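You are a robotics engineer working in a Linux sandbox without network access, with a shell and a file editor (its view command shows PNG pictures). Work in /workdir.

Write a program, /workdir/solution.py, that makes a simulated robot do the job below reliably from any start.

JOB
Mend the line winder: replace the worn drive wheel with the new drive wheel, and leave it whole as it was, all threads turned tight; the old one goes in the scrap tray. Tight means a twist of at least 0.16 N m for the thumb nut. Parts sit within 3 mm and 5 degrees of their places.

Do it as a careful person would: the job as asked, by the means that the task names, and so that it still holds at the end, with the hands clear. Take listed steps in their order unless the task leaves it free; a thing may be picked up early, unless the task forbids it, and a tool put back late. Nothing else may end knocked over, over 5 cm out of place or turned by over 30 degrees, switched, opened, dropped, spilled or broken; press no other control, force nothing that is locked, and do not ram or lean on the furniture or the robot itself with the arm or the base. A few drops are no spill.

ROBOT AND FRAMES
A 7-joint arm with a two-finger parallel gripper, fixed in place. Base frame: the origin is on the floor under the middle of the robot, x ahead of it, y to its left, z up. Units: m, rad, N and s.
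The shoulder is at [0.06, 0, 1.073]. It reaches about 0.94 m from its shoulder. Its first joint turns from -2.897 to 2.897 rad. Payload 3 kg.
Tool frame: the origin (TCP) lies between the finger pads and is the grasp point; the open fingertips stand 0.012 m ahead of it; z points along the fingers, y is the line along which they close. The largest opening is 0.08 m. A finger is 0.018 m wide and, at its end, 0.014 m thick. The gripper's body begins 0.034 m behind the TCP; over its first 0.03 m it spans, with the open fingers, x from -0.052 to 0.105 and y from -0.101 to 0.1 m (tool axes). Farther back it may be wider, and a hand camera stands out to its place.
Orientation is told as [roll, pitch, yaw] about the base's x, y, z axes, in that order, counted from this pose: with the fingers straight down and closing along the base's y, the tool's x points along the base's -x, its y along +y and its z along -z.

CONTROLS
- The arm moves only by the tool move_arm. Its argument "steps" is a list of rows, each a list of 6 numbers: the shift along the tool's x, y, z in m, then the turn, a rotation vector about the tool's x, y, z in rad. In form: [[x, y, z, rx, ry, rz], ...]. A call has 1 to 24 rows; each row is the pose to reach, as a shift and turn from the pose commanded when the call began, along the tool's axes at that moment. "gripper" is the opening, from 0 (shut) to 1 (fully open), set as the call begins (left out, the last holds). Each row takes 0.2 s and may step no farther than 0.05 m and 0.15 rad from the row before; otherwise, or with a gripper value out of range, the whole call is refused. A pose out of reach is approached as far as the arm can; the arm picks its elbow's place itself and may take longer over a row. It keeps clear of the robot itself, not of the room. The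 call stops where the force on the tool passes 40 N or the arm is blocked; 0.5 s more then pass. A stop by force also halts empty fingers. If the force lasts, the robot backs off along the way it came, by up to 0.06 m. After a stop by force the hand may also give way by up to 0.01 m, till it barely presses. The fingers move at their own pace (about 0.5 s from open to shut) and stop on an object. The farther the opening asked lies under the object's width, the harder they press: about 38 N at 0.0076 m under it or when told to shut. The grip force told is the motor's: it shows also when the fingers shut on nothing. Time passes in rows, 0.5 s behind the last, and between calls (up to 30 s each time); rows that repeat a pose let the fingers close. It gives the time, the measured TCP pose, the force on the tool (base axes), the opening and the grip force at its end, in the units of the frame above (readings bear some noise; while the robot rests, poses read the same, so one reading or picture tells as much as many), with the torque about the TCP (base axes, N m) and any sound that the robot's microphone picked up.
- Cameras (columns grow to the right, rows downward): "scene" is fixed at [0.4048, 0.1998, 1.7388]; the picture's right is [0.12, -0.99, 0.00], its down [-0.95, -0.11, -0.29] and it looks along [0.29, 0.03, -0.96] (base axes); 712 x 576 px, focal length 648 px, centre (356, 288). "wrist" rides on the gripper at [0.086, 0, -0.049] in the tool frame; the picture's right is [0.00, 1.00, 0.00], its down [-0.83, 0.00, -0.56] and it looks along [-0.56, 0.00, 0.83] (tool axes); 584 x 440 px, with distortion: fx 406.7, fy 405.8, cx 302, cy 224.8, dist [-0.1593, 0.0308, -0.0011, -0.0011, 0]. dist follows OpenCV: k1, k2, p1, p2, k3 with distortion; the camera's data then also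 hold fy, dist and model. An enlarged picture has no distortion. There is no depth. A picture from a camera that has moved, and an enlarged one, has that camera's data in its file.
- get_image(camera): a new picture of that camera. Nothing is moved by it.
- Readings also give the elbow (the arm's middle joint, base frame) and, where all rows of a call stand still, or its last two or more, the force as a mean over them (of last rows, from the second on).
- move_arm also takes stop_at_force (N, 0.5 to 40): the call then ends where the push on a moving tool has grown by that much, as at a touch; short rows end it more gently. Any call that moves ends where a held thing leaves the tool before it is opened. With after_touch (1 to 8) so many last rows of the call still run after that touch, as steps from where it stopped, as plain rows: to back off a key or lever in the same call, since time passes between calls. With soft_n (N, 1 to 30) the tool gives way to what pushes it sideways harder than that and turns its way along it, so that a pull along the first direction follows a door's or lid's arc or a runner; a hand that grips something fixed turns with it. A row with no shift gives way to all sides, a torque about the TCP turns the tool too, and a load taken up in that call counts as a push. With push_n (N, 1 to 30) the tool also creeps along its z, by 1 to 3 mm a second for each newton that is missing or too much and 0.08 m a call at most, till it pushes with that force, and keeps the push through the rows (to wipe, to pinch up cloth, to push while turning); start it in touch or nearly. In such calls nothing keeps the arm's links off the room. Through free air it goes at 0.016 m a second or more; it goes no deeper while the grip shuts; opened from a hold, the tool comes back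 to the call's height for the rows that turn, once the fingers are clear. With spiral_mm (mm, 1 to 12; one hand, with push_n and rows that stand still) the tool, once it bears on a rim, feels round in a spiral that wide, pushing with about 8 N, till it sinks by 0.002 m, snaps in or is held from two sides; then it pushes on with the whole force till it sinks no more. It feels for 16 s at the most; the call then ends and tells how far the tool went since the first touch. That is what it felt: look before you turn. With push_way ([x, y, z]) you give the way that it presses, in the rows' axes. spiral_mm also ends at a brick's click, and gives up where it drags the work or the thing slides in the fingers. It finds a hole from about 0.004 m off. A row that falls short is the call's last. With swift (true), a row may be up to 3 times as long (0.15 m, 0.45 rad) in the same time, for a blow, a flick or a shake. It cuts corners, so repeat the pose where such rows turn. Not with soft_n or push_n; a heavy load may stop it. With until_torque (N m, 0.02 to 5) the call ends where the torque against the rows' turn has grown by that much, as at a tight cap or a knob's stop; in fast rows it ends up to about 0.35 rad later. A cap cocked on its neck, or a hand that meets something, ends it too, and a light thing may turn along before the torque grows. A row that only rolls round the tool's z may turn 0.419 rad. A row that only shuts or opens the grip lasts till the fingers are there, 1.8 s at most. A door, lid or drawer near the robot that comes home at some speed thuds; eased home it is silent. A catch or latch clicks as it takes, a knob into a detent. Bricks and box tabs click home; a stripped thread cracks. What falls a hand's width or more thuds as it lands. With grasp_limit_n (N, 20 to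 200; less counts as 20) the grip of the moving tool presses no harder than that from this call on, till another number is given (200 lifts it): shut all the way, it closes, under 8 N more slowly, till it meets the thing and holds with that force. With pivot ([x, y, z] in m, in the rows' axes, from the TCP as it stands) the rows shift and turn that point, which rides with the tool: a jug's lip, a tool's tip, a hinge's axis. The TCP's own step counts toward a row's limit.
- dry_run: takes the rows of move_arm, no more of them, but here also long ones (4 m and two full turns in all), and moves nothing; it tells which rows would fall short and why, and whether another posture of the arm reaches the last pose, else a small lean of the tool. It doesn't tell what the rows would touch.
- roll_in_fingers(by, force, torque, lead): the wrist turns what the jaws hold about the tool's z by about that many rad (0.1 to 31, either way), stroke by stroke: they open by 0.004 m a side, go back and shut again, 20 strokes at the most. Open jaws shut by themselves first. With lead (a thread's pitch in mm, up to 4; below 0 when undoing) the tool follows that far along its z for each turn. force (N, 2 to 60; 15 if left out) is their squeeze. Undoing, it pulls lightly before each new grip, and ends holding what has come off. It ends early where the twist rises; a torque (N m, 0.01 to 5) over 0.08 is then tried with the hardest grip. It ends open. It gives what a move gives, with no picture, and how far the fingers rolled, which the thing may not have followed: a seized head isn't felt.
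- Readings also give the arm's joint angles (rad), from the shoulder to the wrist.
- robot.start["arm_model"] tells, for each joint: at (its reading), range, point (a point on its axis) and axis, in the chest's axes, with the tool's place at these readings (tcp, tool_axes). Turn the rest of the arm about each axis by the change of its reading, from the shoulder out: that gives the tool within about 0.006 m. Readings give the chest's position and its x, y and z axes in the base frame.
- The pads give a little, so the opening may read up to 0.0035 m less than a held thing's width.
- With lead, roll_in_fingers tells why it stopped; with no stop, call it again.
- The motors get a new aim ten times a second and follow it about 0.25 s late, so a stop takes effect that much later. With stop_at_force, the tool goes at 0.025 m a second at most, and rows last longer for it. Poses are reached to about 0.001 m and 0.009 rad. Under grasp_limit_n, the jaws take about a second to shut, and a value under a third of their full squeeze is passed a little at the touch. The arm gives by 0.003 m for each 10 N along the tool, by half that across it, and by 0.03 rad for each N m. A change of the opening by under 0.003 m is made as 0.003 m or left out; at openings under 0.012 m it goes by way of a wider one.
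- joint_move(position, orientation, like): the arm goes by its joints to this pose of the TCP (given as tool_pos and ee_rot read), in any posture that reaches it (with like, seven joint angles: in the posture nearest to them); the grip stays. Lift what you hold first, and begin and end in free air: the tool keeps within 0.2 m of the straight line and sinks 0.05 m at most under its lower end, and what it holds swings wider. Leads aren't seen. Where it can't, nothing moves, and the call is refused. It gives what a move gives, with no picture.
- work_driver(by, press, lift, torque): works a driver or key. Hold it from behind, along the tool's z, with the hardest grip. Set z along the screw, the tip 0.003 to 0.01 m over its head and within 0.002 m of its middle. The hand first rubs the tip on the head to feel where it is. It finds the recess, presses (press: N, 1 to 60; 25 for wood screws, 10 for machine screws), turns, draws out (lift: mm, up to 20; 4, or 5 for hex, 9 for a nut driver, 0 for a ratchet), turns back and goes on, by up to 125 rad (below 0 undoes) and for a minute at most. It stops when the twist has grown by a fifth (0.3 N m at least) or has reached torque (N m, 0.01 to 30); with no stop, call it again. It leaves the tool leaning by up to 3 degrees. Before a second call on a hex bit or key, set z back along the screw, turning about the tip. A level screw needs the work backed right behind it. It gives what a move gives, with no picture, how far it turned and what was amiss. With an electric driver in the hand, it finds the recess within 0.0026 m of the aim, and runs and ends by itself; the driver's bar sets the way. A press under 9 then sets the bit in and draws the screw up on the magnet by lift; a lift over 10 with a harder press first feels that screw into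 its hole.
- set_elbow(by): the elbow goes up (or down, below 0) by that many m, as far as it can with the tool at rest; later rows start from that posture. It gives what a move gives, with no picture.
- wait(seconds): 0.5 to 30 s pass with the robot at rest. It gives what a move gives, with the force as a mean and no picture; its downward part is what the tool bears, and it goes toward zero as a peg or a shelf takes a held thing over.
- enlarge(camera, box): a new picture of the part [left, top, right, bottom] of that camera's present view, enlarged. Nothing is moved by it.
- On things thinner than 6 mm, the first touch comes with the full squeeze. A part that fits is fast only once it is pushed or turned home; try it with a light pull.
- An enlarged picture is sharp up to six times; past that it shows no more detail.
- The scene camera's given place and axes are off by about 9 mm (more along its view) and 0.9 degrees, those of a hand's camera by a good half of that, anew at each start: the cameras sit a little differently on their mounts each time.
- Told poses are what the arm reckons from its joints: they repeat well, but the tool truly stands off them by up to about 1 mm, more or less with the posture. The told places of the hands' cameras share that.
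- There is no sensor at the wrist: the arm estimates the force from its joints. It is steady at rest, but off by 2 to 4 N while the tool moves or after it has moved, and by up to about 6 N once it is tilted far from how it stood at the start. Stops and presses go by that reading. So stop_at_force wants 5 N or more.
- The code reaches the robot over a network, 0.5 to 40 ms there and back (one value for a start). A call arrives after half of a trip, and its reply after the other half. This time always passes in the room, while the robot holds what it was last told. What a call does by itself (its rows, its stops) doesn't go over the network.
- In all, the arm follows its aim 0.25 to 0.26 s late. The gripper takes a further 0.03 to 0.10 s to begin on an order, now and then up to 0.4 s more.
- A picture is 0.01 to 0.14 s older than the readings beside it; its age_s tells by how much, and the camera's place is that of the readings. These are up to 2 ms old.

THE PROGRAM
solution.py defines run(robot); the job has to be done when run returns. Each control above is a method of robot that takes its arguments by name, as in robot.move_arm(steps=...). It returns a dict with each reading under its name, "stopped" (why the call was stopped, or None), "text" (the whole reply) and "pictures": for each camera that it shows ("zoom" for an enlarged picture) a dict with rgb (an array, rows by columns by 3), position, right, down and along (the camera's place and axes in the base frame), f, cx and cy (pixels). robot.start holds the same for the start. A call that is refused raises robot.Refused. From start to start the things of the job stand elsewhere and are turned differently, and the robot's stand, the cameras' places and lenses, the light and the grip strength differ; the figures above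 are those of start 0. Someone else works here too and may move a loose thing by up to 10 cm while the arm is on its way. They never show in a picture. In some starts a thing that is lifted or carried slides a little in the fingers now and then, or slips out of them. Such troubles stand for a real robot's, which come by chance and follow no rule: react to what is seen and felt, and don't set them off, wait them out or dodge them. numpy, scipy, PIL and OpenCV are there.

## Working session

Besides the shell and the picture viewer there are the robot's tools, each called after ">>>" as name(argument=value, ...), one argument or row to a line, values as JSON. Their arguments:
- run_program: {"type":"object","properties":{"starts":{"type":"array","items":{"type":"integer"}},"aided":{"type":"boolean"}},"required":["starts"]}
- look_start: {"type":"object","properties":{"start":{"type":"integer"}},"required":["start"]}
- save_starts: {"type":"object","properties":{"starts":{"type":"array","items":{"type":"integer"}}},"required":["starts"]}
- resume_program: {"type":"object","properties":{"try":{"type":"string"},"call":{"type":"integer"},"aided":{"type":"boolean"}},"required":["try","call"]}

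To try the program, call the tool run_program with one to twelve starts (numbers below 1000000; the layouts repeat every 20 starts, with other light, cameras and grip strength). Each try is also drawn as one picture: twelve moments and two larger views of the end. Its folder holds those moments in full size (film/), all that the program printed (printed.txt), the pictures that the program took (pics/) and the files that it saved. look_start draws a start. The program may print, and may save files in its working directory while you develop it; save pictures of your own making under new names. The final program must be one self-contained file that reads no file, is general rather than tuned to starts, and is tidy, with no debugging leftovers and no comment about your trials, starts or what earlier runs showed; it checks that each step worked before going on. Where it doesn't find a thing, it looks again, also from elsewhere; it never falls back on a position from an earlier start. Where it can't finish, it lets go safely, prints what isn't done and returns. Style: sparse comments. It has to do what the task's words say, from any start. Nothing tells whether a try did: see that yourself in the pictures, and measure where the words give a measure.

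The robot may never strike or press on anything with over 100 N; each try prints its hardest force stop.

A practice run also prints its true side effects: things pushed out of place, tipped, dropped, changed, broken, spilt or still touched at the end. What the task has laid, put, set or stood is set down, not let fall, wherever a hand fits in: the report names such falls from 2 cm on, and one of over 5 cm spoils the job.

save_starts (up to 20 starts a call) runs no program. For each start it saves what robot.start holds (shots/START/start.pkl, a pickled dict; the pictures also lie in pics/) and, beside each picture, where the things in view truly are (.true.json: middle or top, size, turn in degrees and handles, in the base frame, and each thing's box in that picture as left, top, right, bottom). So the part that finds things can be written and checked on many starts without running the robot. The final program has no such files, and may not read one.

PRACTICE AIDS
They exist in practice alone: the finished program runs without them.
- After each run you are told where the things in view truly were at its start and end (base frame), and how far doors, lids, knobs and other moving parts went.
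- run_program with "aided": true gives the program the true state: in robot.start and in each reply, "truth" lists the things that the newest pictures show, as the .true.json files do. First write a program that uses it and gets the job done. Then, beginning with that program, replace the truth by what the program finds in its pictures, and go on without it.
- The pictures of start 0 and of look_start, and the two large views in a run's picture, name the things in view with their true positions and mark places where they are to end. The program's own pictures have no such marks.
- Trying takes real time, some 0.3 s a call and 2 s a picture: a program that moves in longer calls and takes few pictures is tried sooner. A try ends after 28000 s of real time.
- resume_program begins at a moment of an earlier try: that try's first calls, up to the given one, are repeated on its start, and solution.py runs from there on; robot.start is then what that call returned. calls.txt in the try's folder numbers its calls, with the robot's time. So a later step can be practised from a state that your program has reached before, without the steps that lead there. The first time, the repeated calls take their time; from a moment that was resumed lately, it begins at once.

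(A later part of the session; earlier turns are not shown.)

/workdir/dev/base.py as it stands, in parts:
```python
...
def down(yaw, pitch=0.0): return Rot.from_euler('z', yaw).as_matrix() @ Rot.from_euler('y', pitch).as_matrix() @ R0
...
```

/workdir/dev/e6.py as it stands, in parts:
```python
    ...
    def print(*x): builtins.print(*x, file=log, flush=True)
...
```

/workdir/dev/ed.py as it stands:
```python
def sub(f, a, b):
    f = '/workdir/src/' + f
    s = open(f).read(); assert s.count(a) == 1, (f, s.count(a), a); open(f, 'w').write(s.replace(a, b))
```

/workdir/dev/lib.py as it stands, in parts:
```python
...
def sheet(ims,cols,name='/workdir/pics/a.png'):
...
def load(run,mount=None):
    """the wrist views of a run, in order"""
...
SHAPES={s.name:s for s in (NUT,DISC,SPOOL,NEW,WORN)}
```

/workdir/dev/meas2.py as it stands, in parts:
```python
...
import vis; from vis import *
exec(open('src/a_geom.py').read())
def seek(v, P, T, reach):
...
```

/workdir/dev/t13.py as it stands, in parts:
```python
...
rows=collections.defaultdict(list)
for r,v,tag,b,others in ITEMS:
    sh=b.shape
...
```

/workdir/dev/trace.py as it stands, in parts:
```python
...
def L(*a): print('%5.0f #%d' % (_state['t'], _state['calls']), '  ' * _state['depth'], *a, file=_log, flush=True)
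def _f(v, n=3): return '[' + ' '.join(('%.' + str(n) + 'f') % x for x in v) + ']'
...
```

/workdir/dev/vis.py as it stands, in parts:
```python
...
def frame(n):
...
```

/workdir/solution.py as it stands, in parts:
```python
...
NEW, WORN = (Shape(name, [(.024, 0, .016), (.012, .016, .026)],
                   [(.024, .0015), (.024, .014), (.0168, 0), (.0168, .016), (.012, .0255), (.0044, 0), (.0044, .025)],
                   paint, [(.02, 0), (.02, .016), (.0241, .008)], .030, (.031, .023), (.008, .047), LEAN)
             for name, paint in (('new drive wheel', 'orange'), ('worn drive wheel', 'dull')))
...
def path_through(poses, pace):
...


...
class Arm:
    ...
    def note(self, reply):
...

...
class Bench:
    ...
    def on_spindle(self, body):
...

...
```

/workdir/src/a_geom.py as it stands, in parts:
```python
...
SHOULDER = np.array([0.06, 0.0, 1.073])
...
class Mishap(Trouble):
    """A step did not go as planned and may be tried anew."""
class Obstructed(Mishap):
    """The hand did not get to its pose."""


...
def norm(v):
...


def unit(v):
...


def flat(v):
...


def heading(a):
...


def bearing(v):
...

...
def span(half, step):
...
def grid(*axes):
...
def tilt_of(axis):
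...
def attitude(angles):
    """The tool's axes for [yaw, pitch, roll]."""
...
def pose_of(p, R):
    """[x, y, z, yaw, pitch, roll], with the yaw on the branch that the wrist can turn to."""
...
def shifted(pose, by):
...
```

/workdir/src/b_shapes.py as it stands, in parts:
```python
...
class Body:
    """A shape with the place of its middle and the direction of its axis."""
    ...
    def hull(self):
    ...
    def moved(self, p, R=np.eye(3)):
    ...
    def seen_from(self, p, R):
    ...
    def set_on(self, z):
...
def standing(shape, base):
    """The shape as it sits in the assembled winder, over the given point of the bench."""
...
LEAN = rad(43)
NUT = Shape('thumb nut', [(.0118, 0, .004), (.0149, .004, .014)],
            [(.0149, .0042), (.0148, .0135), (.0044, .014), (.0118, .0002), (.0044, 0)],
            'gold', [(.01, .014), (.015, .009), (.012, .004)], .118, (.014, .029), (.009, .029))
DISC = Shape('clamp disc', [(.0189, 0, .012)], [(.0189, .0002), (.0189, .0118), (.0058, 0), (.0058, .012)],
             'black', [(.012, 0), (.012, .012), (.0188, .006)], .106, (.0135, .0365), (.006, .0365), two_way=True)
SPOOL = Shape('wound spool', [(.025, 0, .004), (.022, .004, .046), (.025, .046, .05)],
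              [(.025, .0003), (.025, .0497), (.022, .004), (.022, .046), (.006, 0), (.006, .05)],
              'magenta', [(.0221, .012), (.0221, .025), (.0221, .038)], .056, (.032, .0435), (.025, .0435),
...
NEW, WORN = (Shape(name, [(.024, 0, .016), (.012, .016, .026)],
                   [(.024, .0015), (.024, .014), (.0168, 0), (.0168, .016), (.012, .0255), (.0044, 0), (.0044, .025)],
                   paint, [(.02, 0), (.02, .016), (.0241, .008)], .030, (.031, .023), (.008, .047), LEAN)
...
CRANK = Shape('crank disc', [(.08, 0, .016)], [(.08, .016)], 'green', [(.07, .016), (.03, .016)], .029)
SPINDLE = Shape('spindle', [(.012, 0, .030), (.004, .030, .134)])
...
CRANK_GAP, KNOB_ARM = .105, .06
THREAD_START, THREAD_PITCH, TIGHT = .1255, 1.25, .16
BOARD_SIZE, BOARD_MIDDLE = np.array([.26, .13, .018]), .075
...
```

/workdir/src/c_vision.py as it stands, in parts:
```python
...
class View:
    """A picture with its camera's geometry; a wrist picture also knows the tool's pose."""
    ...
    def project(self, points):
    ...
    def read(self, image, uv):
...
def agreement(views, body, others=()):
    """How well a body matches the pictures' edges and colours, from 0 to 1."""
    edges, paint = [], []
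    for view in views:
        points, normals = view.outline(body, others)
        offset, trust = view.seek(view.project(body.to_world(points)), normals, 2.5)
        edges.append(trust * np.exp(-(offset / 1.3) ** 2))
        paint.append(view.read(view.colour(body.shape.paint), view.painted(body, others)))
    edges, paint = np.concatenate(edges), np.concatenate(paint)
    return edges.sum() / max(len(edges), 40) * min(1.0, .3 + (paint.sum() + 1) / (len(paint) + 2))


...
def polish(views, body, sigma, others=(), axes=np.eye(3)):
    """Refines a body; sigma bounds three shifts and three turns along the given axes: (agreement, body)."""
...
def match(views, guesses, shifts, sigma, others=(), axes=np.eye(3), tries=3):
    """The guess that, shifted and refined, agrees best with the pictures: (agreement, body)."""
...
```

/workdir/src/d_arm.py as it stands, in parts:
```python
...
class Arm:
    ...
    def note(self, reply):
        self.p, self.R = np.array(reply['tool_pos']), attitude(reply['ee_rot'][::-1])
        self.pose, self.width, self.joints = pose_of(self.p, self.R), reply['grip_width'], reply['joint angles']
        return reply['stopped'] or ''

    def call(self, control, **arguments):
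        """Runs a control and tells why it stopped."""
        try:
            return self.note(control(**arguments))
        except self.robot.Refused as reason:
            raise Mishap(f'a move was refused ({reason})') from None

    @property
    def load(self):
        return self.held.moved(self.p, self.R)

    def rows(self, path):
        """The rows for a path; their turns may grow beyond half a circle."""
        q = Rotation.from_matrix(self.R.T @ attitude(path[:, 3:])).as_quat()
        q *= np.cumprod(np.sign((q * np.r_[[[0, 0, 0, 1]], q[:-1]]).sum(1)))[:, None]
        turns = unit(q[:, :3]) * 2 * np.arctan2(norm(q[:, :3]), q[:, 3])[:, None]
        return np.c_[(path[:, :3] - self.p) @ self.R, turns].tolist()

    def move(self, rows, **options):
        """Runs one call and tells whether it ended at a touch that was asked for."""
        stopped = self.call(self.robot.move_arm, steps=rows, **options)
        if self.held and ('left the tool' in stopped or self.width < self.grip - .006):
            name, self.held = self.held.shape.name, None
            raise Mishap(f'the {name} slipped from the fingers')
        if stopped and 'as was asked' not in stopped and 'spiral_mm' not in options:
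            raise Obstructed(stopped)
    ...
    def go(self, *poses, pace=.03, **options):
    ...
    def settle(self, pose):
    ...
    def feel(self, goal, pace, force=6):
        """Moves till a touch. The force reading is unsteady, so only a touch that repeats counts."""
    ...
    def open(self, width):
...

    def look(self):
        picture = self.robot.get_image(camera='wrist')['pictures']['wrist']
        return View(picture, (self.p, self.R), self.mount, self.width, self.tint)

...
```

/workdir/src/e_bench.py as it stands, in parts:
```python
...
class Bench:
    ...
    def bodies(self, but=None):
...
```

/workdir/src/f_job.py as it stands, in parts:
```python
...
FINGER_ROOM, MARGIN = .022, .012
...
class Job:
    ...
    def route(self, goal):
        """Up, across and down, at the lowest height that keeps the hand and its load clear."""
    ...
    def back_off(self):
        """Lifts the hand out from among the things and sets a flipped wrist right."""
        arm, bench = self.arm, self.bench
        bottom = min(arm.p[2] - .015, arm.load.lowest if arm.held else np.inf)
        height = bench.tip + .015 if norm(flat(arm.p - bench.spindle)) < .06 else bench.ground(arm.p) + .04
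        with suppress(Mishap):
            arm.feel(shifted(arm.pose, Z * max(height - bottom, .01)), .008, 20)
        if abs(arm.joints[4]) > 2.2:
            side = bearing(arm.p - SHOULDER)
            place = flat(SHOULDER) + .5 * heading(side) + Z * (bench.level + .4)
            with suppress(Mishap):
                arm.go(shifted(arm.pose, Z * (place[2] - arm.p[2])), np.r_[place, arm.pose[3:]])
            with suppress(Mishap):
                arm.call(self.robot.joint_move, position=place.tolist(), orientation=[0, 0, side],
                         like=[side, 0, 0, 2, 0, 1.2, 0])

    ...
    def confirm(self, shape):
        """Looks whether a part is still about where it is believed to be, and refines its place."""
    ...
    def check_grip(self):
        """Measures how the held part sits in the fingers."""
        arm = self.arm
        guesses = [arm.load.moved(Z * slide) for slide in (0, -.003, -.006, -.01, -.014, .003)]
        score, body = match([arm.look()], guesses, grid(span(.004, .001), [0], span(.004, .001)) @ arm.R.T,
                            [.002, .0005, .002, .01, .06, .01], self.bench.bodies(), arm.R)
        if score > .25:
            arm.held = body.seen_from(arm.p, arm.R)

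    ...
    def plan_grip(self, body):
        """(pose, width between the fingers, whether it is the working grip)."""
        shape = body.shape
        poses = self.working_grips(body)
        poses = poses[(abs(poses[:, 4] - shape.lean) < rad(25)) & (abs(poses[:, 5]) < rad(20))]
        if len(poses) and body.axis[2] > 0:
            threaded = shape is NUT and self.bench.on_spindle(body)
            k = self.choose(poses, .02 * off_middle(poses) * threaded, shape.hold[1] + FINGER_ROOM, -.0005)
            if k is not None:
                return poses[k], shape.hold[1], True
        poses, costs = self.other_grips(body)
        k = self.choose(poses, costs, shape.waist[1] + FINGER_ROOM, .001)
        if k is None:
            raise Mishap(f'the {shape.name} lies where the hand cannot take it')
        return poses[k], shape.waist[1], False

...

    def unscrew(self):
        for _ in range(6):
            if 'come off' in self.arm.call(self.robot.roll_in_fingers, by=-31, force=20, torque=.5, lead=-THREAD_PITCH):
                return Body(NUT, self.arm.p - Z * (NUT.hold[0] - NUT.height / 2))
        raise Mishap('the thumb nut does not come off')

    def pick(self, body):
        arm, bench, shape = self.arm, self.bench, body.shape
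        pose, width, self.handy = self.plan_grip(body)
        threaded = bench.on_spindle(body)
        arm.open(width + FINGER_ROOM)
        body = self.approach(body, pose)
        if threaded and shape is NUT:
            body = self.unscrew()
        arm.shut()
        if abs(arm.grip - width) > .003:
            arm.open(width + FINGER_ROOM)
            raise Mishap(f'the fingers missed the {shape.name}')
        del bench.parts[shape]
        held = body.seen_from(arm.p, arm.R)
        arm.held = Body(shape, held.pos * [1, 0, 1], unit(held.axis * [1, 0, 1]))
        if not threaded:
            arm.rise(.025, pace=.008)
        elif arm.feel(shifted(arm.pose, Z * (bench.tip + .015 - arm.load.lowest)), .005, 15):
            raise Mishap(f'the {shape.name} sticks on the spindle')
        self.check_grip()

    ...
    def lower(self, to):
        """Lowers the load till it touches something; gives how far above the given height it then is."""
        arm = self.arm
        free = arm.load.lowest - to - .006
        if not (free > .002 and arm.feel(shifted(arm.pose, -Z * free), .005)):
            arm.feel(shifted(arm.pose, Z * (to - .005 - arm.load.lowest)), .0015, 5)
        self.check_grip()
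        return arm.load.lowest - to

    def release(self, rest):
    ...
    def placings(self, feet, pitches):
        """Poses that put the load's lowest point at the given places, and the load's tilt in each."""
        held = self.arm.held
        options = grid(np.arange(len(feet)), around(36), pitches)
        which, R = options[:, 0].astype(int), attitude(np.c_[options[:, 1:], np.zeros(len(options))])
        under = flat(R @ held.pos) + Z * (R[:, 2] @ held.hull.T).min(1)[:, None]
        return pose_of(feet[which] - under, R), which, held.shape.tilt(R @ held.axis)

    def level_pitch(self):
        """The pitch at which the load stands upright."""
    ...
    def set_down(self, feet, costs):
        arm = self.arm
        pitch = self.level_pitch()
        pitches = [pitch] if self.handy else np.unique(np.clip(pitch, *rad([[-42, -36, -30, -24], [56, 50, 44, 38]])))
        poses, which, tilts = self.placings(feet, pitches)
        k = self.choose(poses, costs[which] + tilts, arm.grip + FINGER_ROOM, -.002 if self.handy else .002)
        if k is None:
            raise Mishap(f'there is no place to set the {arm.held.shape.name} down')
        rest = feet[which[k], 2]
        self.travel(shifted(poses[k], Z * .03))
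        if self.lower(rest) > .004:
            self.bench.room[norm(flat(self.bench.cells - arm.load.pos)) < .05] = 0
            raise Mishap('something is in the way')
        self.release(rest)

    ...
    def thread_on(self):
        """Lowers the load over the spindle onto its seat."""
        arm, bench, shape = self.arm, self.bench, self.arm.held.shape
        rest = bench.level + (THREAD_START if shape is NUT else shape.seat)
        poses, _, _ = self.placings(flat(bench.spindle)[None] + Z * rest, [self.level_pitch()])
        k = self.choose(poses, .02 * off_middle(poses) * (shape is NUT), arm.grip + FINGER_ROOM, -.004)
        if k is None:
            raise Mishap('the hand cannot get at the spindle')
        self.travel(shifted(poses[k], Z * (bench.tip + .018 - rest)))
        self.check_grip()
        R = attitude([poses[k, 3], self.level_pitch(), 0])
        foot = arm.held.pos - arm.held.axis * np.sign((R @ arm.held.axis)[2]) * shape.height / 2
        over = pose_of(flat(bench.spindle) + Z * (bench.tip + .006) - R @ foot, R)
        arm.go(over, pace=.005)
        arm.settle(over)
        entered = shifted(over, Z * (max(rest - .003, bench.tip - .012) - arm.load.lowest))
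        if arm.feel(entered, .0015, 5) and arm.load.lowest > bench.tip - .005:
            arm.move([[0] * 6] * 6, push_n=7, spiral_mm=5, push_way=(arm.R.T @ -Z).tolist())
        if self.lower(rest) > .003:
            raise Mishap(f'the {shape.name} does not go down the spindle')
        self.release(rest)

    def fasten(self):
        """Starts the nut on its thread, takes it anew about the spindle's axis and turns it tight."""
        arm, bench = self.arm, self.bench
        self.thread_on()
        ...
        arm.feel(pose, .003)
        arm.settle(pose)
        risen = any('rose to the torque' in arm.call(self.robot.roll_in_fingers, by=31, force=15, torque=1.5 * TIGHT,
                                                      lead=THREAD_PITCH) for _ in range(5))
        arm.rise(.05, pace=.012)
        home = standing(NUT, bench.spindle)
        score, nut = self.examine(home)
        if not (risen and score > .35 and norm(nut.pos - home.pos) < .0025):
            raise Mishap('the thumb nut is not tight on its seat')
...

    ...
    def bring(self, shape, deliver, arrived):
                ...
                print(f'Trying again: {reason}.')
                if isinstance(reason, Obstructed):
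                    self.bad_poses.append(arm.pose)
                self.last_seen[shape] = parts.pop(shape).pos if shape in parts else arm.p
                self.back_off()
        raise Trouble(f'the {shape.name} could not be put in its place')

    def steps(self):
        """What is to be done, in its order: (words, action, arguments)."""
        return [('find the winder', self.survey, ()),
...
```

```bash
cd /workdir; kill -- -$(cat /tmp/bash_jobs.1000/ef87a5d45fd3/pid); sleep 2; cat > dev/data.py <<'E'
exec(open('dev/lib.py').read())
import collections
M={**pickle.load(open('dev/mounts0.pkl','rb')),**pickle.load(open('dev/mounts1.pkl','rb'))}
def shots(run):
    SH=pickle.load(open(run+'/shots.pkl','rb'))
    files=sorted((f for f in glob.glob(run+'/pics/*_wrist.png') if not os.path.basename(f).startswith('000')),key=lambda f:int(os.path.basename(f).split('_')[0]))
    return list(zip(SH,files))
def view(s,f,m=None):
    pic=json.load(open(f[:-4]+'.json')); pic['rgb']=np.array(Image.open(f).convert('RGB'))
    v=View(pic,(s['pose'][:3],attitude(s['pose'][3:])),m or s['mount'],s['w'],s['tint']); v.shot=s; return v
def items(tags=('confirm','check_grip'),names=None):
  for r,(m,s,c) in M.items():
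    V=shots(r); Tsp=[h['truth']['wound spool']['centre'] for h,f in V if 'wound spool' in h['truth']][0]
    off=s-np.r_[Tsp[:2],.74]; n=collections.Counter()
    for h,f in V[10:]:
        tag=h['tag']; p=h['pose'][:3]
        if tag not in tags: continue
        tr={k:Body(SHAPES[k],np.array(t['centre'])+off) for k,t in h['truth'].items() if k in SHAPES and t.get('tilt',0)<3}
        if not tr: continue
        k=min(tr,key=lambda k:norm(tr[k].foot+Z*SHAPES[k].hold[0]-p)+9*(bool(h['held']) and h['held'][0]!=k))
        if norm(flat(tr[k].pos-p))>.008 or (h['held'] and h['held'][0]!=k) or (names and k.split()[0] not in names): continue
        n[k,tag]+=1
        if n[k,tag]>8: continue
        yield r[5:],view(h,f,m),tag,tr[k],[b for j,b in tr.items() if j!=k]+[standing(SPINDLE,s),standing(CRANK,c)]
E
sed -i 's/^print(collections.*//; s/in ITEMS:/in items():/' dev/t13.py; ulimit -v 3500000; time timeout 500 python3 dev/t13.py
```

```text
clamp (0.0189, 0.0002) check d [-0.01  0.06] n 1747 trust 1.00 med before 0.28 after 0.23 dz/dr -0.84
clamp (0.0189, 0.0002) confi d [-0.05  0.12] n 2900 trust 1.00 med before 0.31 after 0.17 dz/dr -0.41
clamp (0.0189, 0.0118) check d [ 0.02 -0.16] n 1546 trust 0.97 med before 0.88 after 0.55 dz/dr -1.09
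clamp (0.0189, 0.0118) confi d [-0.   -0.22] n 5548 trust 0.98 med before 0.53 after 0.30 dz/dr 0.18
clamp (0.0058, 0.012) check d [ 0.08 -0.01] n 2886 trust 0.91 med before 0.37 after 0.29 dz/dr -0.70
clamp (0.0058, 0.012) confi d [0.06 0.07] n 4729 trust 0.92 med before 0.32 after 0.23 dz/dr -0.20
new d (0.024, 0.0015) check d [-0.03  0.7 ] n 905 trust 0.99 med before 0.48 after 0.39 dz/dr -0.02
new d (0.024, 0.0015) confi d [-0.06  0.19] n 1181 trust 1.00 med before 0.49 after 0.46 dz/dr -0.01
new d (0.024, 0.014) check d [ 0.01 -0.04] n 1055 trust 1.00 med before 0.19 after 0.20 dz/dr -0.01
new d (0.024, 0.014) confi d [ 0.04 -0.16] n 2827 trust 1.00 med before 0.13 after 0.13 dz/dr 0.07
new d (0.0168, 0.016) check d [ 0.11 -0.13] n 981 trust 1.00 med before 0.53 after 0.29 dz/dr -0.09
new d (0.0168, 0.016) confi d [-0.03 -0.29] n 3669 trust 1.00 med before 0.34 after 0.30 dz/dr 0.08
new d (0.012, 0.0255) check d [-0.07  0.5 ] n 1170 trust 0.98 med before 0.76 after 0.65 dz/dr -0.12
new d (0.012, 0.0255) confi d [-0.05  0.16] n 3467 trust 0.93 med before 0.44 after 0.46 dz/dr 0.06
thumb (0.0149, 0.0042) check d [0.14 0.19] n 1557 trust 1.00 med before 0.47 after 0.43 dz/dr -1.00
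thumb (0.0149, 0.0042) confi d [0.06 0.06] n 3313 trust 1.00 med before 0.40 after 0.40 dz/dr -0.44
thumb (0.0148, 0.0135) check d [0.1  0.07] n 1610 trust 1.00 med before 0.61 after 0.57 dz/dr -1.17
thumb (0.0148, 0.0135) confi d [0.05 0.23] n 6386 trust 1.00 med before 0.53 after 0.50 dz/dr 0.17
thumb (0.0044, 0.014) check d [ 0.16 -0.2 ] n 3279 trust 1.00 med before 1.24 after 0.78 dz/dr -0.31
thumb (0.0044, 0.014) confi d [ 0.01 -0.56] n 5712 trust 1.00 med before 1.08 after 0.60 dz/dr -0.11
thumb (0.0118, 0.0002) check d [1.24 2.28] n 1205 trust 0.75 med before 1.91 after 0.78 dz/dr -0.87
thumb (0.0118, 0.0002) confi d [2.84 3.74] n 856 trust 1.00 med before 1.00 after 0.40 dz/dr -0.74
worn  (0.024, 0.0015) check d [0.05 3.83] n 561 trust 0.95 med before 0.62 after 0.58 dz/dr -0.01
worn  (0.024, 0.0015) confi d [-0.01 11.25] n 945 trust 0.98 med before 0.58 after 0.34 dz/dr -0.01
worn  (0.024, 0.014) check d [-0.   -1.11] n 670 trust 0.93 med before 0.48 after 0.45 dz/dr -0.01
worn  (0.024, 0.014) confi d [ 0.01 -0.51] n 2334 trust 0.93 med before 0.30 after 0.28 dz/dr 0.07
worn  (0.0168, 0.016) check d [ 0.02 -0.28] n 670 trust 0.97 med before 0.41 after 0.38 dz/dr -0.08
worn  (0.0168, 0.016) confi d [-0.09 -0.64] n 2953 trust 0.95 med before 0.48 after 0.34 dz/dr 0.08
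worn  (0.012, 0.0255) check d [-0.06 -0.19] n 890 trust 0.96 med before 0.44 after 0.44 dz/dr -0.11
worn  (0.012, 0.0255) confi d [-0.19 -0.58] n 2844 trust 0.92 med before 0.58 after 0.46 dz/dr 0.04
wound (0.025, 0.0003) check d [0.06 1.91] n 1190 trust 1.00 med before 0.35 after 0.31 dz/dr -0.02
wound (0.025, 0.0003) confi d [0.02 1.23] n 1301 trust 1.00 med before 0.20 after 0.20 dz/dr -0.01
wound (0.025, 0.0497) check d [-0.03 -1.3 ] n 1241 trust 1.00 med before 0.48 after 0.36 dz/dr -0.02
wound (0.025, 0.0497) confi d [-0.05 -0.43] n 4334 trust 1.00 med before 0.35 after 0.23 dz/dr 0.11
wound (0.022, 0.004) check d [0.11 2.85] n 452 trust 1.00 med before 0.75 after 0.66 dz/dr -0.07
wound (0.022, 0.004) confi d [-0.18  0.19] n 171 trust 1.00 med before 0.91 after 0.92 dz/dr -0.07
wound (0.006, 0.05) check d [ 0.15 -0.11] n 1519 trust 0.93 med before 0.86 after 0.42 dz/dr -0.18
wound (0.006, 0.05) confi d [0.12 0.15] n 4014 trust 0.84 med before 0.36 after 0.20 dz/dr -0.06
wound (0.025, 0.0037) check d [ 0.06 -1.38] n 1179 trust 1.00 med before 0.46 after 0.32 dz/dr -0.02
wound (0.025, 0.0037) confi d [ 0.02 -1.89] n 1291 trust 1.00 med before 0.29 after 0.20 dz/dr -0.01
wound (0.025, 0.0463) check d [-0.04  1.98] n 1292 trust 1.00 med before 0.60 after 0.36 dz/dr -0.02
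wound (0.025, 0.0463) confi d [-0.04  2.49] n 2324 trust 1.00 med before 0.41 after 0.20 dz/dr 0.02
real	1m52.302s
user	1m39.594s
sys	0m5.871s
```

```bash
cd /workdir; cat > dev/t10.py <<'E'
exec(open('dev/data.py').read())
ims=[]
for r in ('runs/009_start0','runs/012_start105'):
    m,s,c=M[r]
    for k in (7,9):
        v=view(*shots(r)[k],m); b=standing(NUT,s)
        im=cv2.resize(v.rgb,None,fx=4,fy=4,interpolation=cv2.INTER_CUBIC); c_=v.project(b.pos)*4
        ims.append(cv2.getRectSubPix(im,(480,420),tuple(float(a) for a in c_)))
        print(np.degrees(np.arcsin(unit(v.eye-b.pos)[2])))
sheet(ims,2)
E
python3 dev/t10.py
```

```text
39.879634666669276
53.18592220359314
38.387711555364604
47.791220186437684
```

View /workdir/pics/a.png

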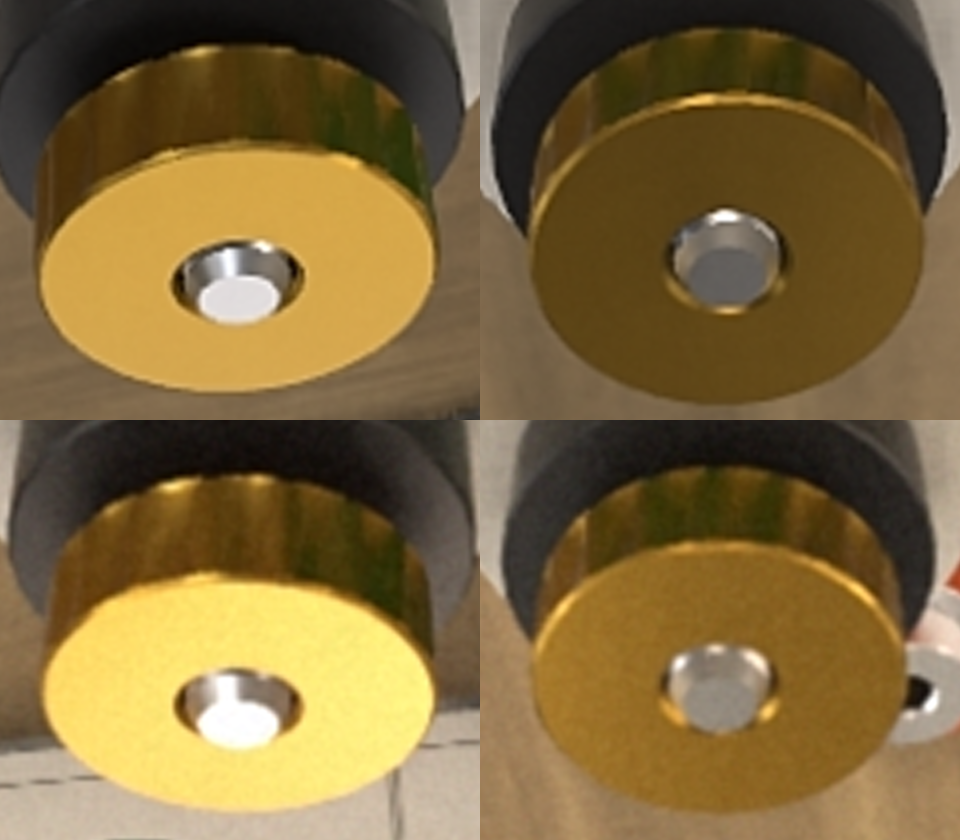

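```bash
cd /workdir; python3 - <<'E'
exec(open('/workdir/dev/ed.py').read())
sub('b_shapes.py',"""[(.0118, 0, .004), (.0149, .004, .014)],
            [(.0149, .0042), (.0148, .0135), (.0044, .014), (.0118, .0002), (.0044, 0)],""","""[(.009, 0, .004), (.015, .004, .014)],
            [(.015, .0043), (.0149, .0137), (.0045, .0137), (.009, .0002), (.0045, .0003)],""")
sub('b_shapes.py',"""[(.025, .0003), (.025, .0497), (.022, .004), (.022, .046), (.006, 0), (.006, .05)],""","""[(.025, .0004), (.025, .0035), (.025, .0465), (.025, .0496), (.022, .004), (.022, .046),
               (.0061, 0), (.0061, .05)],""")
sub('b_shapes.py',"[(.0189, .0002), (.0189, .0118),","[(.0189, .0003), (.0189, .0117),")
sub('b_shapes.py',"(.024, .0015), (.024, .014), (.0168, 0), (.0168, .016)","(.024, .002), (.024, .014), (.0168, .0002), (.0168, .0158)")
E
cat > dev/t14.py <<'E'
exec(open('dev/data.py').read())
np.set_printoptions(precision=2); rng=np.random.default_rng(0)
R=collections.defaultdict(list)
for r,v,tag,b,others in items(('check_grip',)):
    p,Rt=v.tool; fw=unit(flat(Rt[:,0]))
    for slide in (0,.006):
        g=b.moved(Z*slide+fw*rng.normal(0,.0004))
        for name,sl,sz in (('a',.0001,.002),('b',.0002,.001),('c',.0005,.001)):
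            gs=[g.moved(-Z*s) for s in np.arange(0,.013,.003)]
            q,f=match([v],gs,grid([0],[0],span(.002,.0005)),[sl,sl,sz,0,0,0],others,tries=3)
            e=f.pos-b.pos; R[b.shape.name[:5],name].append([q,e@fw*1e3,e[2]*1e3])
for k,a in sorted(R.items()):
    a=np.array(a); print(k,len(a),'score',np.percentile(a[:,0],[0,10,50]),'x',np.percentile(a[:,1],[0,10,50,90,100]),'z',np.percentile(a[:,2],[0,10,50,90,100]))
E
ulimit -v 3500000; time timeout 550 python3 dev/t14.py
```

```text
('clamp', 'a') 100 score [0.42 0.52 0.74] x [-1.2  -0.49 -0.07  0.38  0.77] z [-1.12 -0.57 -0.04  0.73  1.39]
('clamp', 'b') 100 score [0.46 0.58 0.79] x [-1.08 -0.54 -0.08  0.32  0.56] z [-1.07 -0.55 -0.02  0.37  1.24]
('clamp', 'c') 100 score [0.46 0.59 0.81] x [-0.98 -0.72 -0.23  0.35  0.82] z [-1.03 -0.6  -0.11  0.31  0.83]
('new d', 'a') 74 score [0.16 0.41 0.71] x [-0.94 -0.47  0.05  0.44  0.85] z [-8.67 -2.97  0.32  2.8  12.14]
('new d', 'b') 74 score [0.55 0.62 0.79] x [-1.01 -0.66  0.02  0.55  0.83] z [-3.26 -0.96  0.17  1.52  4.68]
('new d', 'c') 74 score [0.59 0.69 0.82] x [-1.04 -0.73  0.04  0.68  0.88] z [-1.04 -0.67  0.35  1.3   1.91]
('thumb', 'a') 100 score [0.36 0.43 0.61] x [-0.96 -0.48  0.02  0.55  0.97] z [-1.91 -0.76 -0.06  0.75  1.27]
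('thumb', 'b') 100 score [0.37 0.52 0.63] x [-0.77 -0.39 -0.06  0.49  0.9 ] z [-1.75 -0.84 -0.12  0.67  1.35]
('thumb', 'c') 100 score [0.42 0.53 0.66] x [-1.22 -0.74 -0.11  0.43  0.89] z [-1.67 -1.16 -0.18  0.63  1.12]
('worn ', 'a') 50 score [0.13 0.28 0.59] x [-0.73 -0.51 -0.02  0.52  0.72] z [-5.1  -3.19  0.46  4.88  8.37]
('worn ', 'b') 50 score [0.22 0.54 0.69] x [-1.15 -0.81 -0.16  0.33  0.79] z [-3.85 -1.51 -0.07  2.26  6.27]
('worn ', 'c') 50 score [0.54 0.65 0.71] x [-1.21 -1.08 -0.2   0.33  0.87] z [-3.16 -1.29 -0.19  1.77  2.32]
('wound', 'a') 112 score [0.09 0.33 0.53] x [-1.29 -0.45 -0.07  0.34  0.79] z [-9.88 -2.62 -0.17  2.92  6.42]
('wound', 'b') 112 score [0.15 0.37 0.63] x [-0.98 -0.48 -0.02  0.51  0.89] z [-9.78 -1.18 -0.18  1.61  7.01]
('wound', 'c') 112 score [0.25 0.37 0.63] x [-0.97 -0.49 -0.02  0.54  0.92] z [-3.06 -1.08 -0.18  1.64  6.55]
real	2m8.727s
user	1m58.303s
sys	0m2.519s
```

```bash
cd /workdir; dev/lg 012_start101 0 9999 200 | grep -B4 -A6 -m1 "RAISED" | cut -c1-200; dev/lg 012_start104 0 9999 200 | grep -B6 -A6 -m1 "RAISED" | cut -c1-200; python3 - <<'E'
exec(open('/workdir/dev/ed.py').read())
sub('c_vision.py',"(paint.sum() + 1) / (len(paint) + 2)","(paint.sum() + 4) / (len(paint) + 5)")
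sub('b_shapes.py',"THREAD_START, THREAD_PITCH, TIGHT = .1255, 1.25, .16","THREAD_START, THREAD_PITCH, TIGHT = .1255, .00125, .16")
sub('d_arm.py','''        self.pose, self.width, self.joints = pose_of(self.p, self.R), reply['grip_width'], reply['joint angles']
''','''        self.pose, self.width, self.reply = pose_of(self.p, self.R), reply['grip_width'], reply
''')
sub('d_arm.py','''    def rows(self, path):''','''    @property
    def tips(self):
        """The corners of the fingertips and the hull of the load, in the tool's frame."""
        corners = grid((-.009, .009), np.array([-1, 1]) * (self.width / 2 + .025), [.012])
        return np.r_[corners, self.held.hull] if self.held else corners

    @property
    def bottom(self):
        return self.p[2] + (self.tips @ self.R[2]).min()

    def rows(self, path):''')
sub('d_arm.py','''    def look(self):''','''    def screw(self, by, torque):
        """Turns the nut along its thread, downward if by is positive, and tells why that ended."""
        lead = np.copysign(1000 * THREAD_PITCH, by)
        return self.call(self.robot.roll_in_fingers, by=float(by), force=18, torque=torque, lead=float(lead))

    def look(self):''')
sub('f_job.py',"abs(arm.joints[4]) > 2.2","abs(arm.reply['joint angles'][4]) > 2.3")
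sub('f_job.py',"        bottom = min(arm.p[2] - .015, arm.load.lowest if arm.held else np.inf)\n","")
sub('f_job.py',"max(height - bottom, .01)","max(height - arm.bottom, .01)")
sub('f_job.py','''        """Measures how the held part sits in the fingers."""
        arm = self.arm
        guesses = [arm.load.moved(Z * slide) for slide in (0, -.003, -.006, -.01, -.014, .003)]
        score, body = match([arm.look()], guesses, grid(span(.004, .001), [0], span(.004, .001)) @ arm.R.T,
                            [.002, .0005, .002, .01, .06, .01], self.bench.bodies(), arm.R)
        if score > .25:
''','''        """Measures how the held part sits in the fingers, where it may have slid down."""
        arm = self.arm
        views, others, sigma = [arm.look()], self.bench.bodies(), [.0005, .0005, .001, 0, 0, 0]
        guesses = [arm.load.moved(-Z * slide) for slide in np.arange(-.003, .013, .003)]
        kept = polish(views, arm.load, sigma, others)
        slid = match(views, guesses, grid([0], [0], span(.002, .0005)), sigma, others)
        score, body = slid if slid[0] > kept[0] + .06 else kept
        if score > .25:
''')
s=open('/workdir/src/f_job.py').read()
a=s.index('    def unscrew('); b=s.index('    def pick(')
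s=s[:a]+'''    def unscrew(self, nut):
        """Turns the nut back to the start of its thread and a little more; gives where it then is."""
        arm, start, lead = self.arm, self.bench.level + THREAD_START, THREAD_PITCH / (2 * np.pi)
        left = max(start - nut.foot[2], 0) / lead
        while left > -7:
            if 'come off' in arm.screw(-min(left + 9, 16), .5):
                return Body(NUT, arm.p - Z * (NUT.hold[0] - NUT.height / 2))
            left -= max(-arm.reply['fingers rolled'], 2)
            nut = Body(NUT, nut.pos).set_on(start - max(left, 0) * lead)
            arm.settle(np.r_[nut.foot + Z * NUT.hold[0], arm.pose[3], 0, 0])
        return nut

'''+s[b:]
open('/workdir/src/f_job.py','w').write(s)
sub('f_job.py',"body = self.unscrew()","body = self.unscrew(body)")
sub('f_job.py','''            raise Mishap(f'the {shape.name} sticks on the spindle')''','''            arm.open(width + FINGER_ROOM)
            raise Mishap(f'the {shape.name} sticks on the spindle')''')
sub('f_job.py','''        free = arm.load.lowest - to - .006
        if not (free > .002 and arm.feel(shifted(arm.pose, -Z * free), .005)):
            arm.feel(shifted(arm.pose, Z * (to - .005 - arm.load.lowest)), .0015, 5)
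        self.check_grip()
        return arm.load.lowest - to
''','''        free = arm.bottom - to - .008
        if not (free > .002 and arm.feel(shifted(arm.pose, -Z * free), .005)):
            arm.feel(shifted(arm.pose, Z * (to - .008 - arm.bottom)), .0015, 5)
        if arm.bottom > to + .003:
            self.check_grip()
        return arm.bottom - to
''')
sub('f_job.py',"(R[:, 2] @ held.hull.T).min(1)","(R[:, 2] @ self.arm.tips.T).min(1)")
sub('f_job.py',"-.002 if self.handy else .002)","-.001)")
sub('f_job.py',"if self.lower(rest) > .004:","if self.lower(rest) > .008:")
sub('f_job.py','''        R = attitude([poses[k, 3], self.level_pitch(), 0])
        foot = arm.held.pos - arm.held.axis * np.sign((R @ arm.held.axis)[2]) * shape.height / 2
        over = pose_of(flat(bench.spindle) + Z * (bench.tip + .006) - R @ foot, R)
        arm.go(over, pace=.005)
''','''        R = attitude(poses[k, 3:])
        over = pose_of(flat(bench.spindle) + Z * (bench.tip + .008 + shape.height / 2) - R @ arm.held.pos, R)
        arm.go(over, pace=.005)
''')
sub('f_job.py',"arm.load.lowest > bench.tip - .005:","arm.load.lowest > bench.tip - (.005 if shape is NUT else .009):")
sub('f_job.py',"if self.lower(rest) > .003:","if self.lower(rest) > (.0035 if shape is NUT else .01):")
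sub('f_job.py','''        risen = any('rose to the torque' in arm.call(self.robot.roll_in_fingers, by=31, force=15, torque=1.5 * TIGHT,
                                                      lead=THREAD_PITCH) for _ in range(5))
''','''        risen = any('rose to the torque' in arm.screw(31, 1.5 * TIGHT) for _ in range(5))
''')
sub('f_job.py',"norm(nut.pos - home.pos) < .0025","norm(nut.pos - home.pos) < .003")
E
cat > dev/t14.py <<'E'
exec(open('dev/data.py').read())
np.set_printoptions(precision=2); rng=np.random.default_rng(0)
R=collections.defaultdict(list)
class A: pass
for r,v,tag,b,others in items():
    p,Rt=v.tool; fw=unit(flat(Rt[:,0]))
    j=Job.__new__(Job); j.arm=Arm.__new__(Arm); j.arm.p,j.arm.R=v.tool; j.arm.look=lambda:v; j.bench=A(); j.bench.bodies=lambda but=None:others
    for slide in (0,.006):
        if tag=='check_grip':
            g=b.moved(Z*slide+fw*rng.normal(0,.0004)); j.arm.held=g.seen_from(p,Rt); j.check_grip(); f=j.arm.load
        else:
            j.bench.parts={b.shape:b.moved(flat(rng.normal(0,.003,3)))}
            try: f=j.confirm(b.shape)
            except Mishap: print(r,v.shot['call'],b.shape.name,'lost'); continue
        e=f.pos-b.pos; R[b.shape.name[:5],tag[:5],slide*(tag!='confirm')].append([agreement([v],f,others),e@fw*1e3,e[2]*1e3])
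for k,a in sorted(R.items()):
    a=np.array(a); print(k,len(a),'score',np.percentile(a[:,0],[0,10,50]),'x',np.percentile(a[:,1],[0,10,50,90,100]),'z',np.percentile(a[:,2],[0,10,50,90,100]))
E
ulimit -v 3500000; time timeout 550 python3 dev/t14.py
```

```text
  407 #155  pick wound [0.6338 0.1802 0.7655] tilt 0 err[0.8 0.2 0.5] tt 0
  407 #156    plan_grip -> ([0.633 0.180 0.774 3.534 0.750 0.000], 0.0435, True)
  422 #160    Q5 [-0.548, 0.712, 0.749, 2.059, -2.529, 0.237, -1.145]
  422 #161    match -> (0.0425, wound [0.6424 0.1772 0.7655] tilt 0 err[58.4 -27.8 0.5] tt 0)
  422 #161  pick RAISED Mishap the wound spool is not where it was
  422 #161  back_off
  423 #162    Q5 [-0.545, 0.682, 0.747, 2.065, -2.505, 0.216, -1.15]
  434 #164    ! joint_move [0.5373, 0.1505, 1.1414] [0.002, 0.007, 0.307] F [0.4, -0.1, -1.8] w 0.0657 []
  434 #164  search wound spool
  437 #167    candidates -> ((0.1129, wound [0.7030 0.2632 0.8213] tilt 0 err[121.0 57.2 56.3] tt 0))
  442 #170    candidates -> ((0.6796, wound [0.5850 0.2048 0.7667] tilt 6 err[3.0 -1.2 1.7] tt 0), (0.0000, wound [0.7039 0.2654 0.8222] tilt 0 err[121.9 59.4 57.2] tt 0))
  467 #203    lower -> -0.0004
  470 #206    match -> (0.8553, clamp [0.7036 0.1239 0.8517] tilt 0 err[-0.4 -0.1 -0.3] tt 0)
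  470 #206  pick thumb [0.8034 0.0956 0.7475] tilt 0 err[0.4 -0.4 0.5] tt 0
  470 #207    plan_grip -> ([0.803 0.096 0.755 2.618 -0.000 -0.000], 0.0290, True)
  475 #210    match -> (0.7597, thumb [0.8037 0.0956 0.7475] tilt 0 err[0.7 -0.4 0.5] tt 0)
  479 #214    match -> (0.7219, thumb [0.8038 0.0957 0.7475] tilt 0 err[0.8 -0.3 0.5] tt 0)
  485 #219  pick RAISED Mishap the thumb nut slipped from the fingers
  485 #219  back_off
  486 #220    ! move_arm [0.8038, 0.0957, 0.7793] [0.002, 0.002, 2.622] F [-1.0, -0.3, -2.7] w 0.0 ['stopped in row 1: the held thing left the tool
  486 #220  search thumb nut
  489 #223    candidates -> ((0.8610, thumb [0.8014 0.0936 0.7484] tilt 3 err[0.4 -0.4 1.4] tt 0), (0.8591, thumb [0.8014 0.0936 0.7489] tilt 3 err[0.4 -0.4 1.9] tt 0), (0.8568, thumb [0.8014 0.0936 0
  489 #223    examine thumb [0.8014 0.0936 0.7484] tilt 3 err[0.4 -0.4 1.4] tt 0
  506 #231      match -> (0.7965, thumb [0.8017 0.0934 0.7466] tilt 2 err[0.7 -0.6 -0.4] tt 0)
('clamp', 'check', 0) 50 score [0.53 0.67 0.81] x [-1.   -0.72 -0.23  0.37  0.8 ] z [-0.96 -0.51 -0.11  0.3   0.65]
('clamp', 'check', 0.006) 50 score [0.53 0.67 0.82] x [-1.   -0.66 -0.25  0.39  0.88] z [-0.97 -0.51 -0.1   0.29  0.91]
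('clamp', 'confi', 0) 130 score [0.46 0.61 0.8 ] x [-1.31 -0.31  0.25  0.73  0.96] z [0. 0. 0. 0. 0.]
('new d', 'check', 0) 37 score [0.64 0.7  0.82] x [-1.03 -0.72  0.02  0.69  0.94] z [-0.62 -0.52  0.22  0.92  1.5 ]
('new d', 'check', 0.006) 37 score [0.62 0.68 0.81] x [-1.04 -0.72  0.02  0.7   0.91] z [-1.76 -0.75  0.57  3.08  4.5 ]
('new d', 'confi', 0) 88 score [0.72 0.78 0.86] x [-1.53 -1.    0.17  0.74  1.06] z [0. 0. 0. 0. 0.]
('thumb', 'check', 0) 50 score [0.45 0.53 0.65] x [-1.18 -0.84 -0.05  0.47  1.32] z [-1.6  -1.1  -0.16  0.69  0.84]
('thumb', 'check', 0.006) 50 score [0.45 0.54 0.66] x [-1.26 -0.75 -0.11  0.33  1.06] z [-1.73 -1.26 -0.2   0.55  0.99]
('thumb', 'confi', 0) 142 score [0.61 0.67 0.76] x [-1.08 -0.51  0.09  1.08  1.65] z [0. 0. 0. 0. 0.]
('worn ', 'check', 0) 25 score [0.55 0.65 0.7 ] x [-1.22 -1.02 -0.19  0.38  0.82] z [-1.06 -0.59 -0.05  0.89  1.74]
('worn ', 'check', 0.006) 25 score [0.55 0.62 0.69] x [-1.08 -0.86 -0.08  0.35  1.06] z [-1.49 -0.77  0.77  3.87  5.26]
('worn ', 'confi', 0) 76 score [0.61 0.66 0.72] x [-1.26 -0.75 -0.15  0.33  0.75] z [0. 0. 0. 0. 0.]
('wound', 'check', 0) 56 score [0.4  0.58 0.79] x [-0.87 -0.47 -0.01  0.54  0.95] z [-1.55 -0.86 -0.07  0.91  2.03]
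('wound', 'check', 0.006) 56 score [0.38 0.57 0.79] x [-0.86 -0.47  0.03  0.53  0.97] z [-1.61 -0.9  -0.03  4.45  6.65]
('wound', 'confi', 0) 130 score [0.66 0.71 0.84] x [-0.81 -0.3   0.12  0.57  0.81] z [0. 0. 0. 0. 0.]
real	2m32.598s
user	2m18.246s
sys	0m3.097s
```

```bash
cd /workdir; python3 - <<'E'
exec(open('/workdir/dev/ed.py').read())
sub('f_job.py','''        """Lifts the hand out from among the things and sets a flipped wrist right."""
''','''        """Lifts the hand out from among the things."""
''')
sub('f_job.py','''        if abs(arm.reply['joint angles'][4]) > 2.3:
            side = bearing(arm.p - SHOULDER)
            place = flat(SHOULDER) + .5 * heading(side) + Z * (bench.level + .4)
            with suppress(Mishap):
                arm.go(shifted(arm.pose, Z * (place[2] - arm.p[2])), np.r_[place, arm.pose[3:]])
            with suppress(Mishap):
                arm.call(self.robot.joint_move, position=place.tolist(), orientation=[0, 0, side],
                         like=[side, 0, 0, 2, 0, 1.2, 0])
''','''
    def unwind(self):
        """Sets a flipped wrist right, high above the bench."""
        arm, side = self.arm, bearing(self.arm.p - SHOULDER)
        if abs(arm.reply['joint angles'][4]) > 2:
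            place = flat(SHOULDER) + .5 * heading(side) + Z * (self.bench.level + .4)
            with suppress(Mishap):
                arm.go(shifted(arm.pose, Z * (place[2] - arm.p[2])), np.r_[place, arm.pose[3:]])
            with suppress(Mishap):
                arm.call(self.robot.joint_move, position=place.tolist(), orientation=[0, 0, side],
                         like=[side, 0, 0, 2, 0, 1.2, 0])
''')
sub('f_job.py','''                if isinstance(reason, Obstructed):
                    self.bad_poses.append(arm.pose)
                self.last_seen[shape] = parts.pop(shape).pos if shape in parts else arm.p
                self.back_off()
''','''                self.last_seen[shape] = parts.pop(shape).pos if shape in parts else arm.p
                self.back_off()
                if isinstance(reason, Obstructed):
                    self.bad_poses.append(arm.pose)
                    self.unwind()
''')
sub('f_job.py',"raise Mishap(f'the {shape.name} lies where","raise Obstructed(f'the {shape.name} lies where")
sub('f_job.py',"raise Mishap(f'there is no place","raise Obstructed(f'there is no place")
sub('f_job.py',"raise Mishap('the hand cannot get","raise Obstructed('the hand cannot get")
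sub('a_geom.py','The hand did not get to its pose.','The hand does not get where it should.')
E
cat > dev/drop.py <<'E'

_travel = Job.travel; _dropped = set(); _rng = []
def _t(self, goal):
    arm = self.arm
    if not _rng: _rng.append(np.random.default_rng(int(abs(arm.mount[0]).sum() * 1e7)))
    key = arm.held and (arm.held.shape.name, WORN in self.bench.parts and not self.bench.on_spindle(self.bench.parts[WORN]))
    if key and key not in _dropped and not (key[0].startswith('worn') and len([k for k in _dropped if k[0] == key[0]])):
        _dropped.add(key)
        path = path_through([arm.pose, *self.route(goal)], .012)
        way = np.cumsum(norm(np.diff(np.r_[arm.pose[None], path][:, :3], axis=0)))
        n = int(np.searchsorted(way, _rng[0].uniform(0, way[-1]))) + 1
        first = max(n - 3, 0)
        if first: arm.go(*self.route(goal)[:0], *path[:first][::2], pace=.03)
        arm.go(path[first])
        L('DROP', key, 'from', _f(arm.load.pos), 'rel spindle', _f(arm.load.pos - self.bench.spindle), 'tilt %.0f' % np.degrees(tilt_of(arm.load.axis)))
        arm.held = None
        arm.note(self.robot.move_arm(steps=arm.rows(path[first:first + 4]), gripper=min((arm.grip + .03) / .08, 1)))
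        raise Mishap('test drop')
    _travel(self, goal)
Job.travel = _t
def _fasten(self): self.thread_on(); self.tight = True
Job.fasten = _fasten
E
cat src/*.py dev/trace.py dev/drop.py > solution.py
```

```text
(no output)
```

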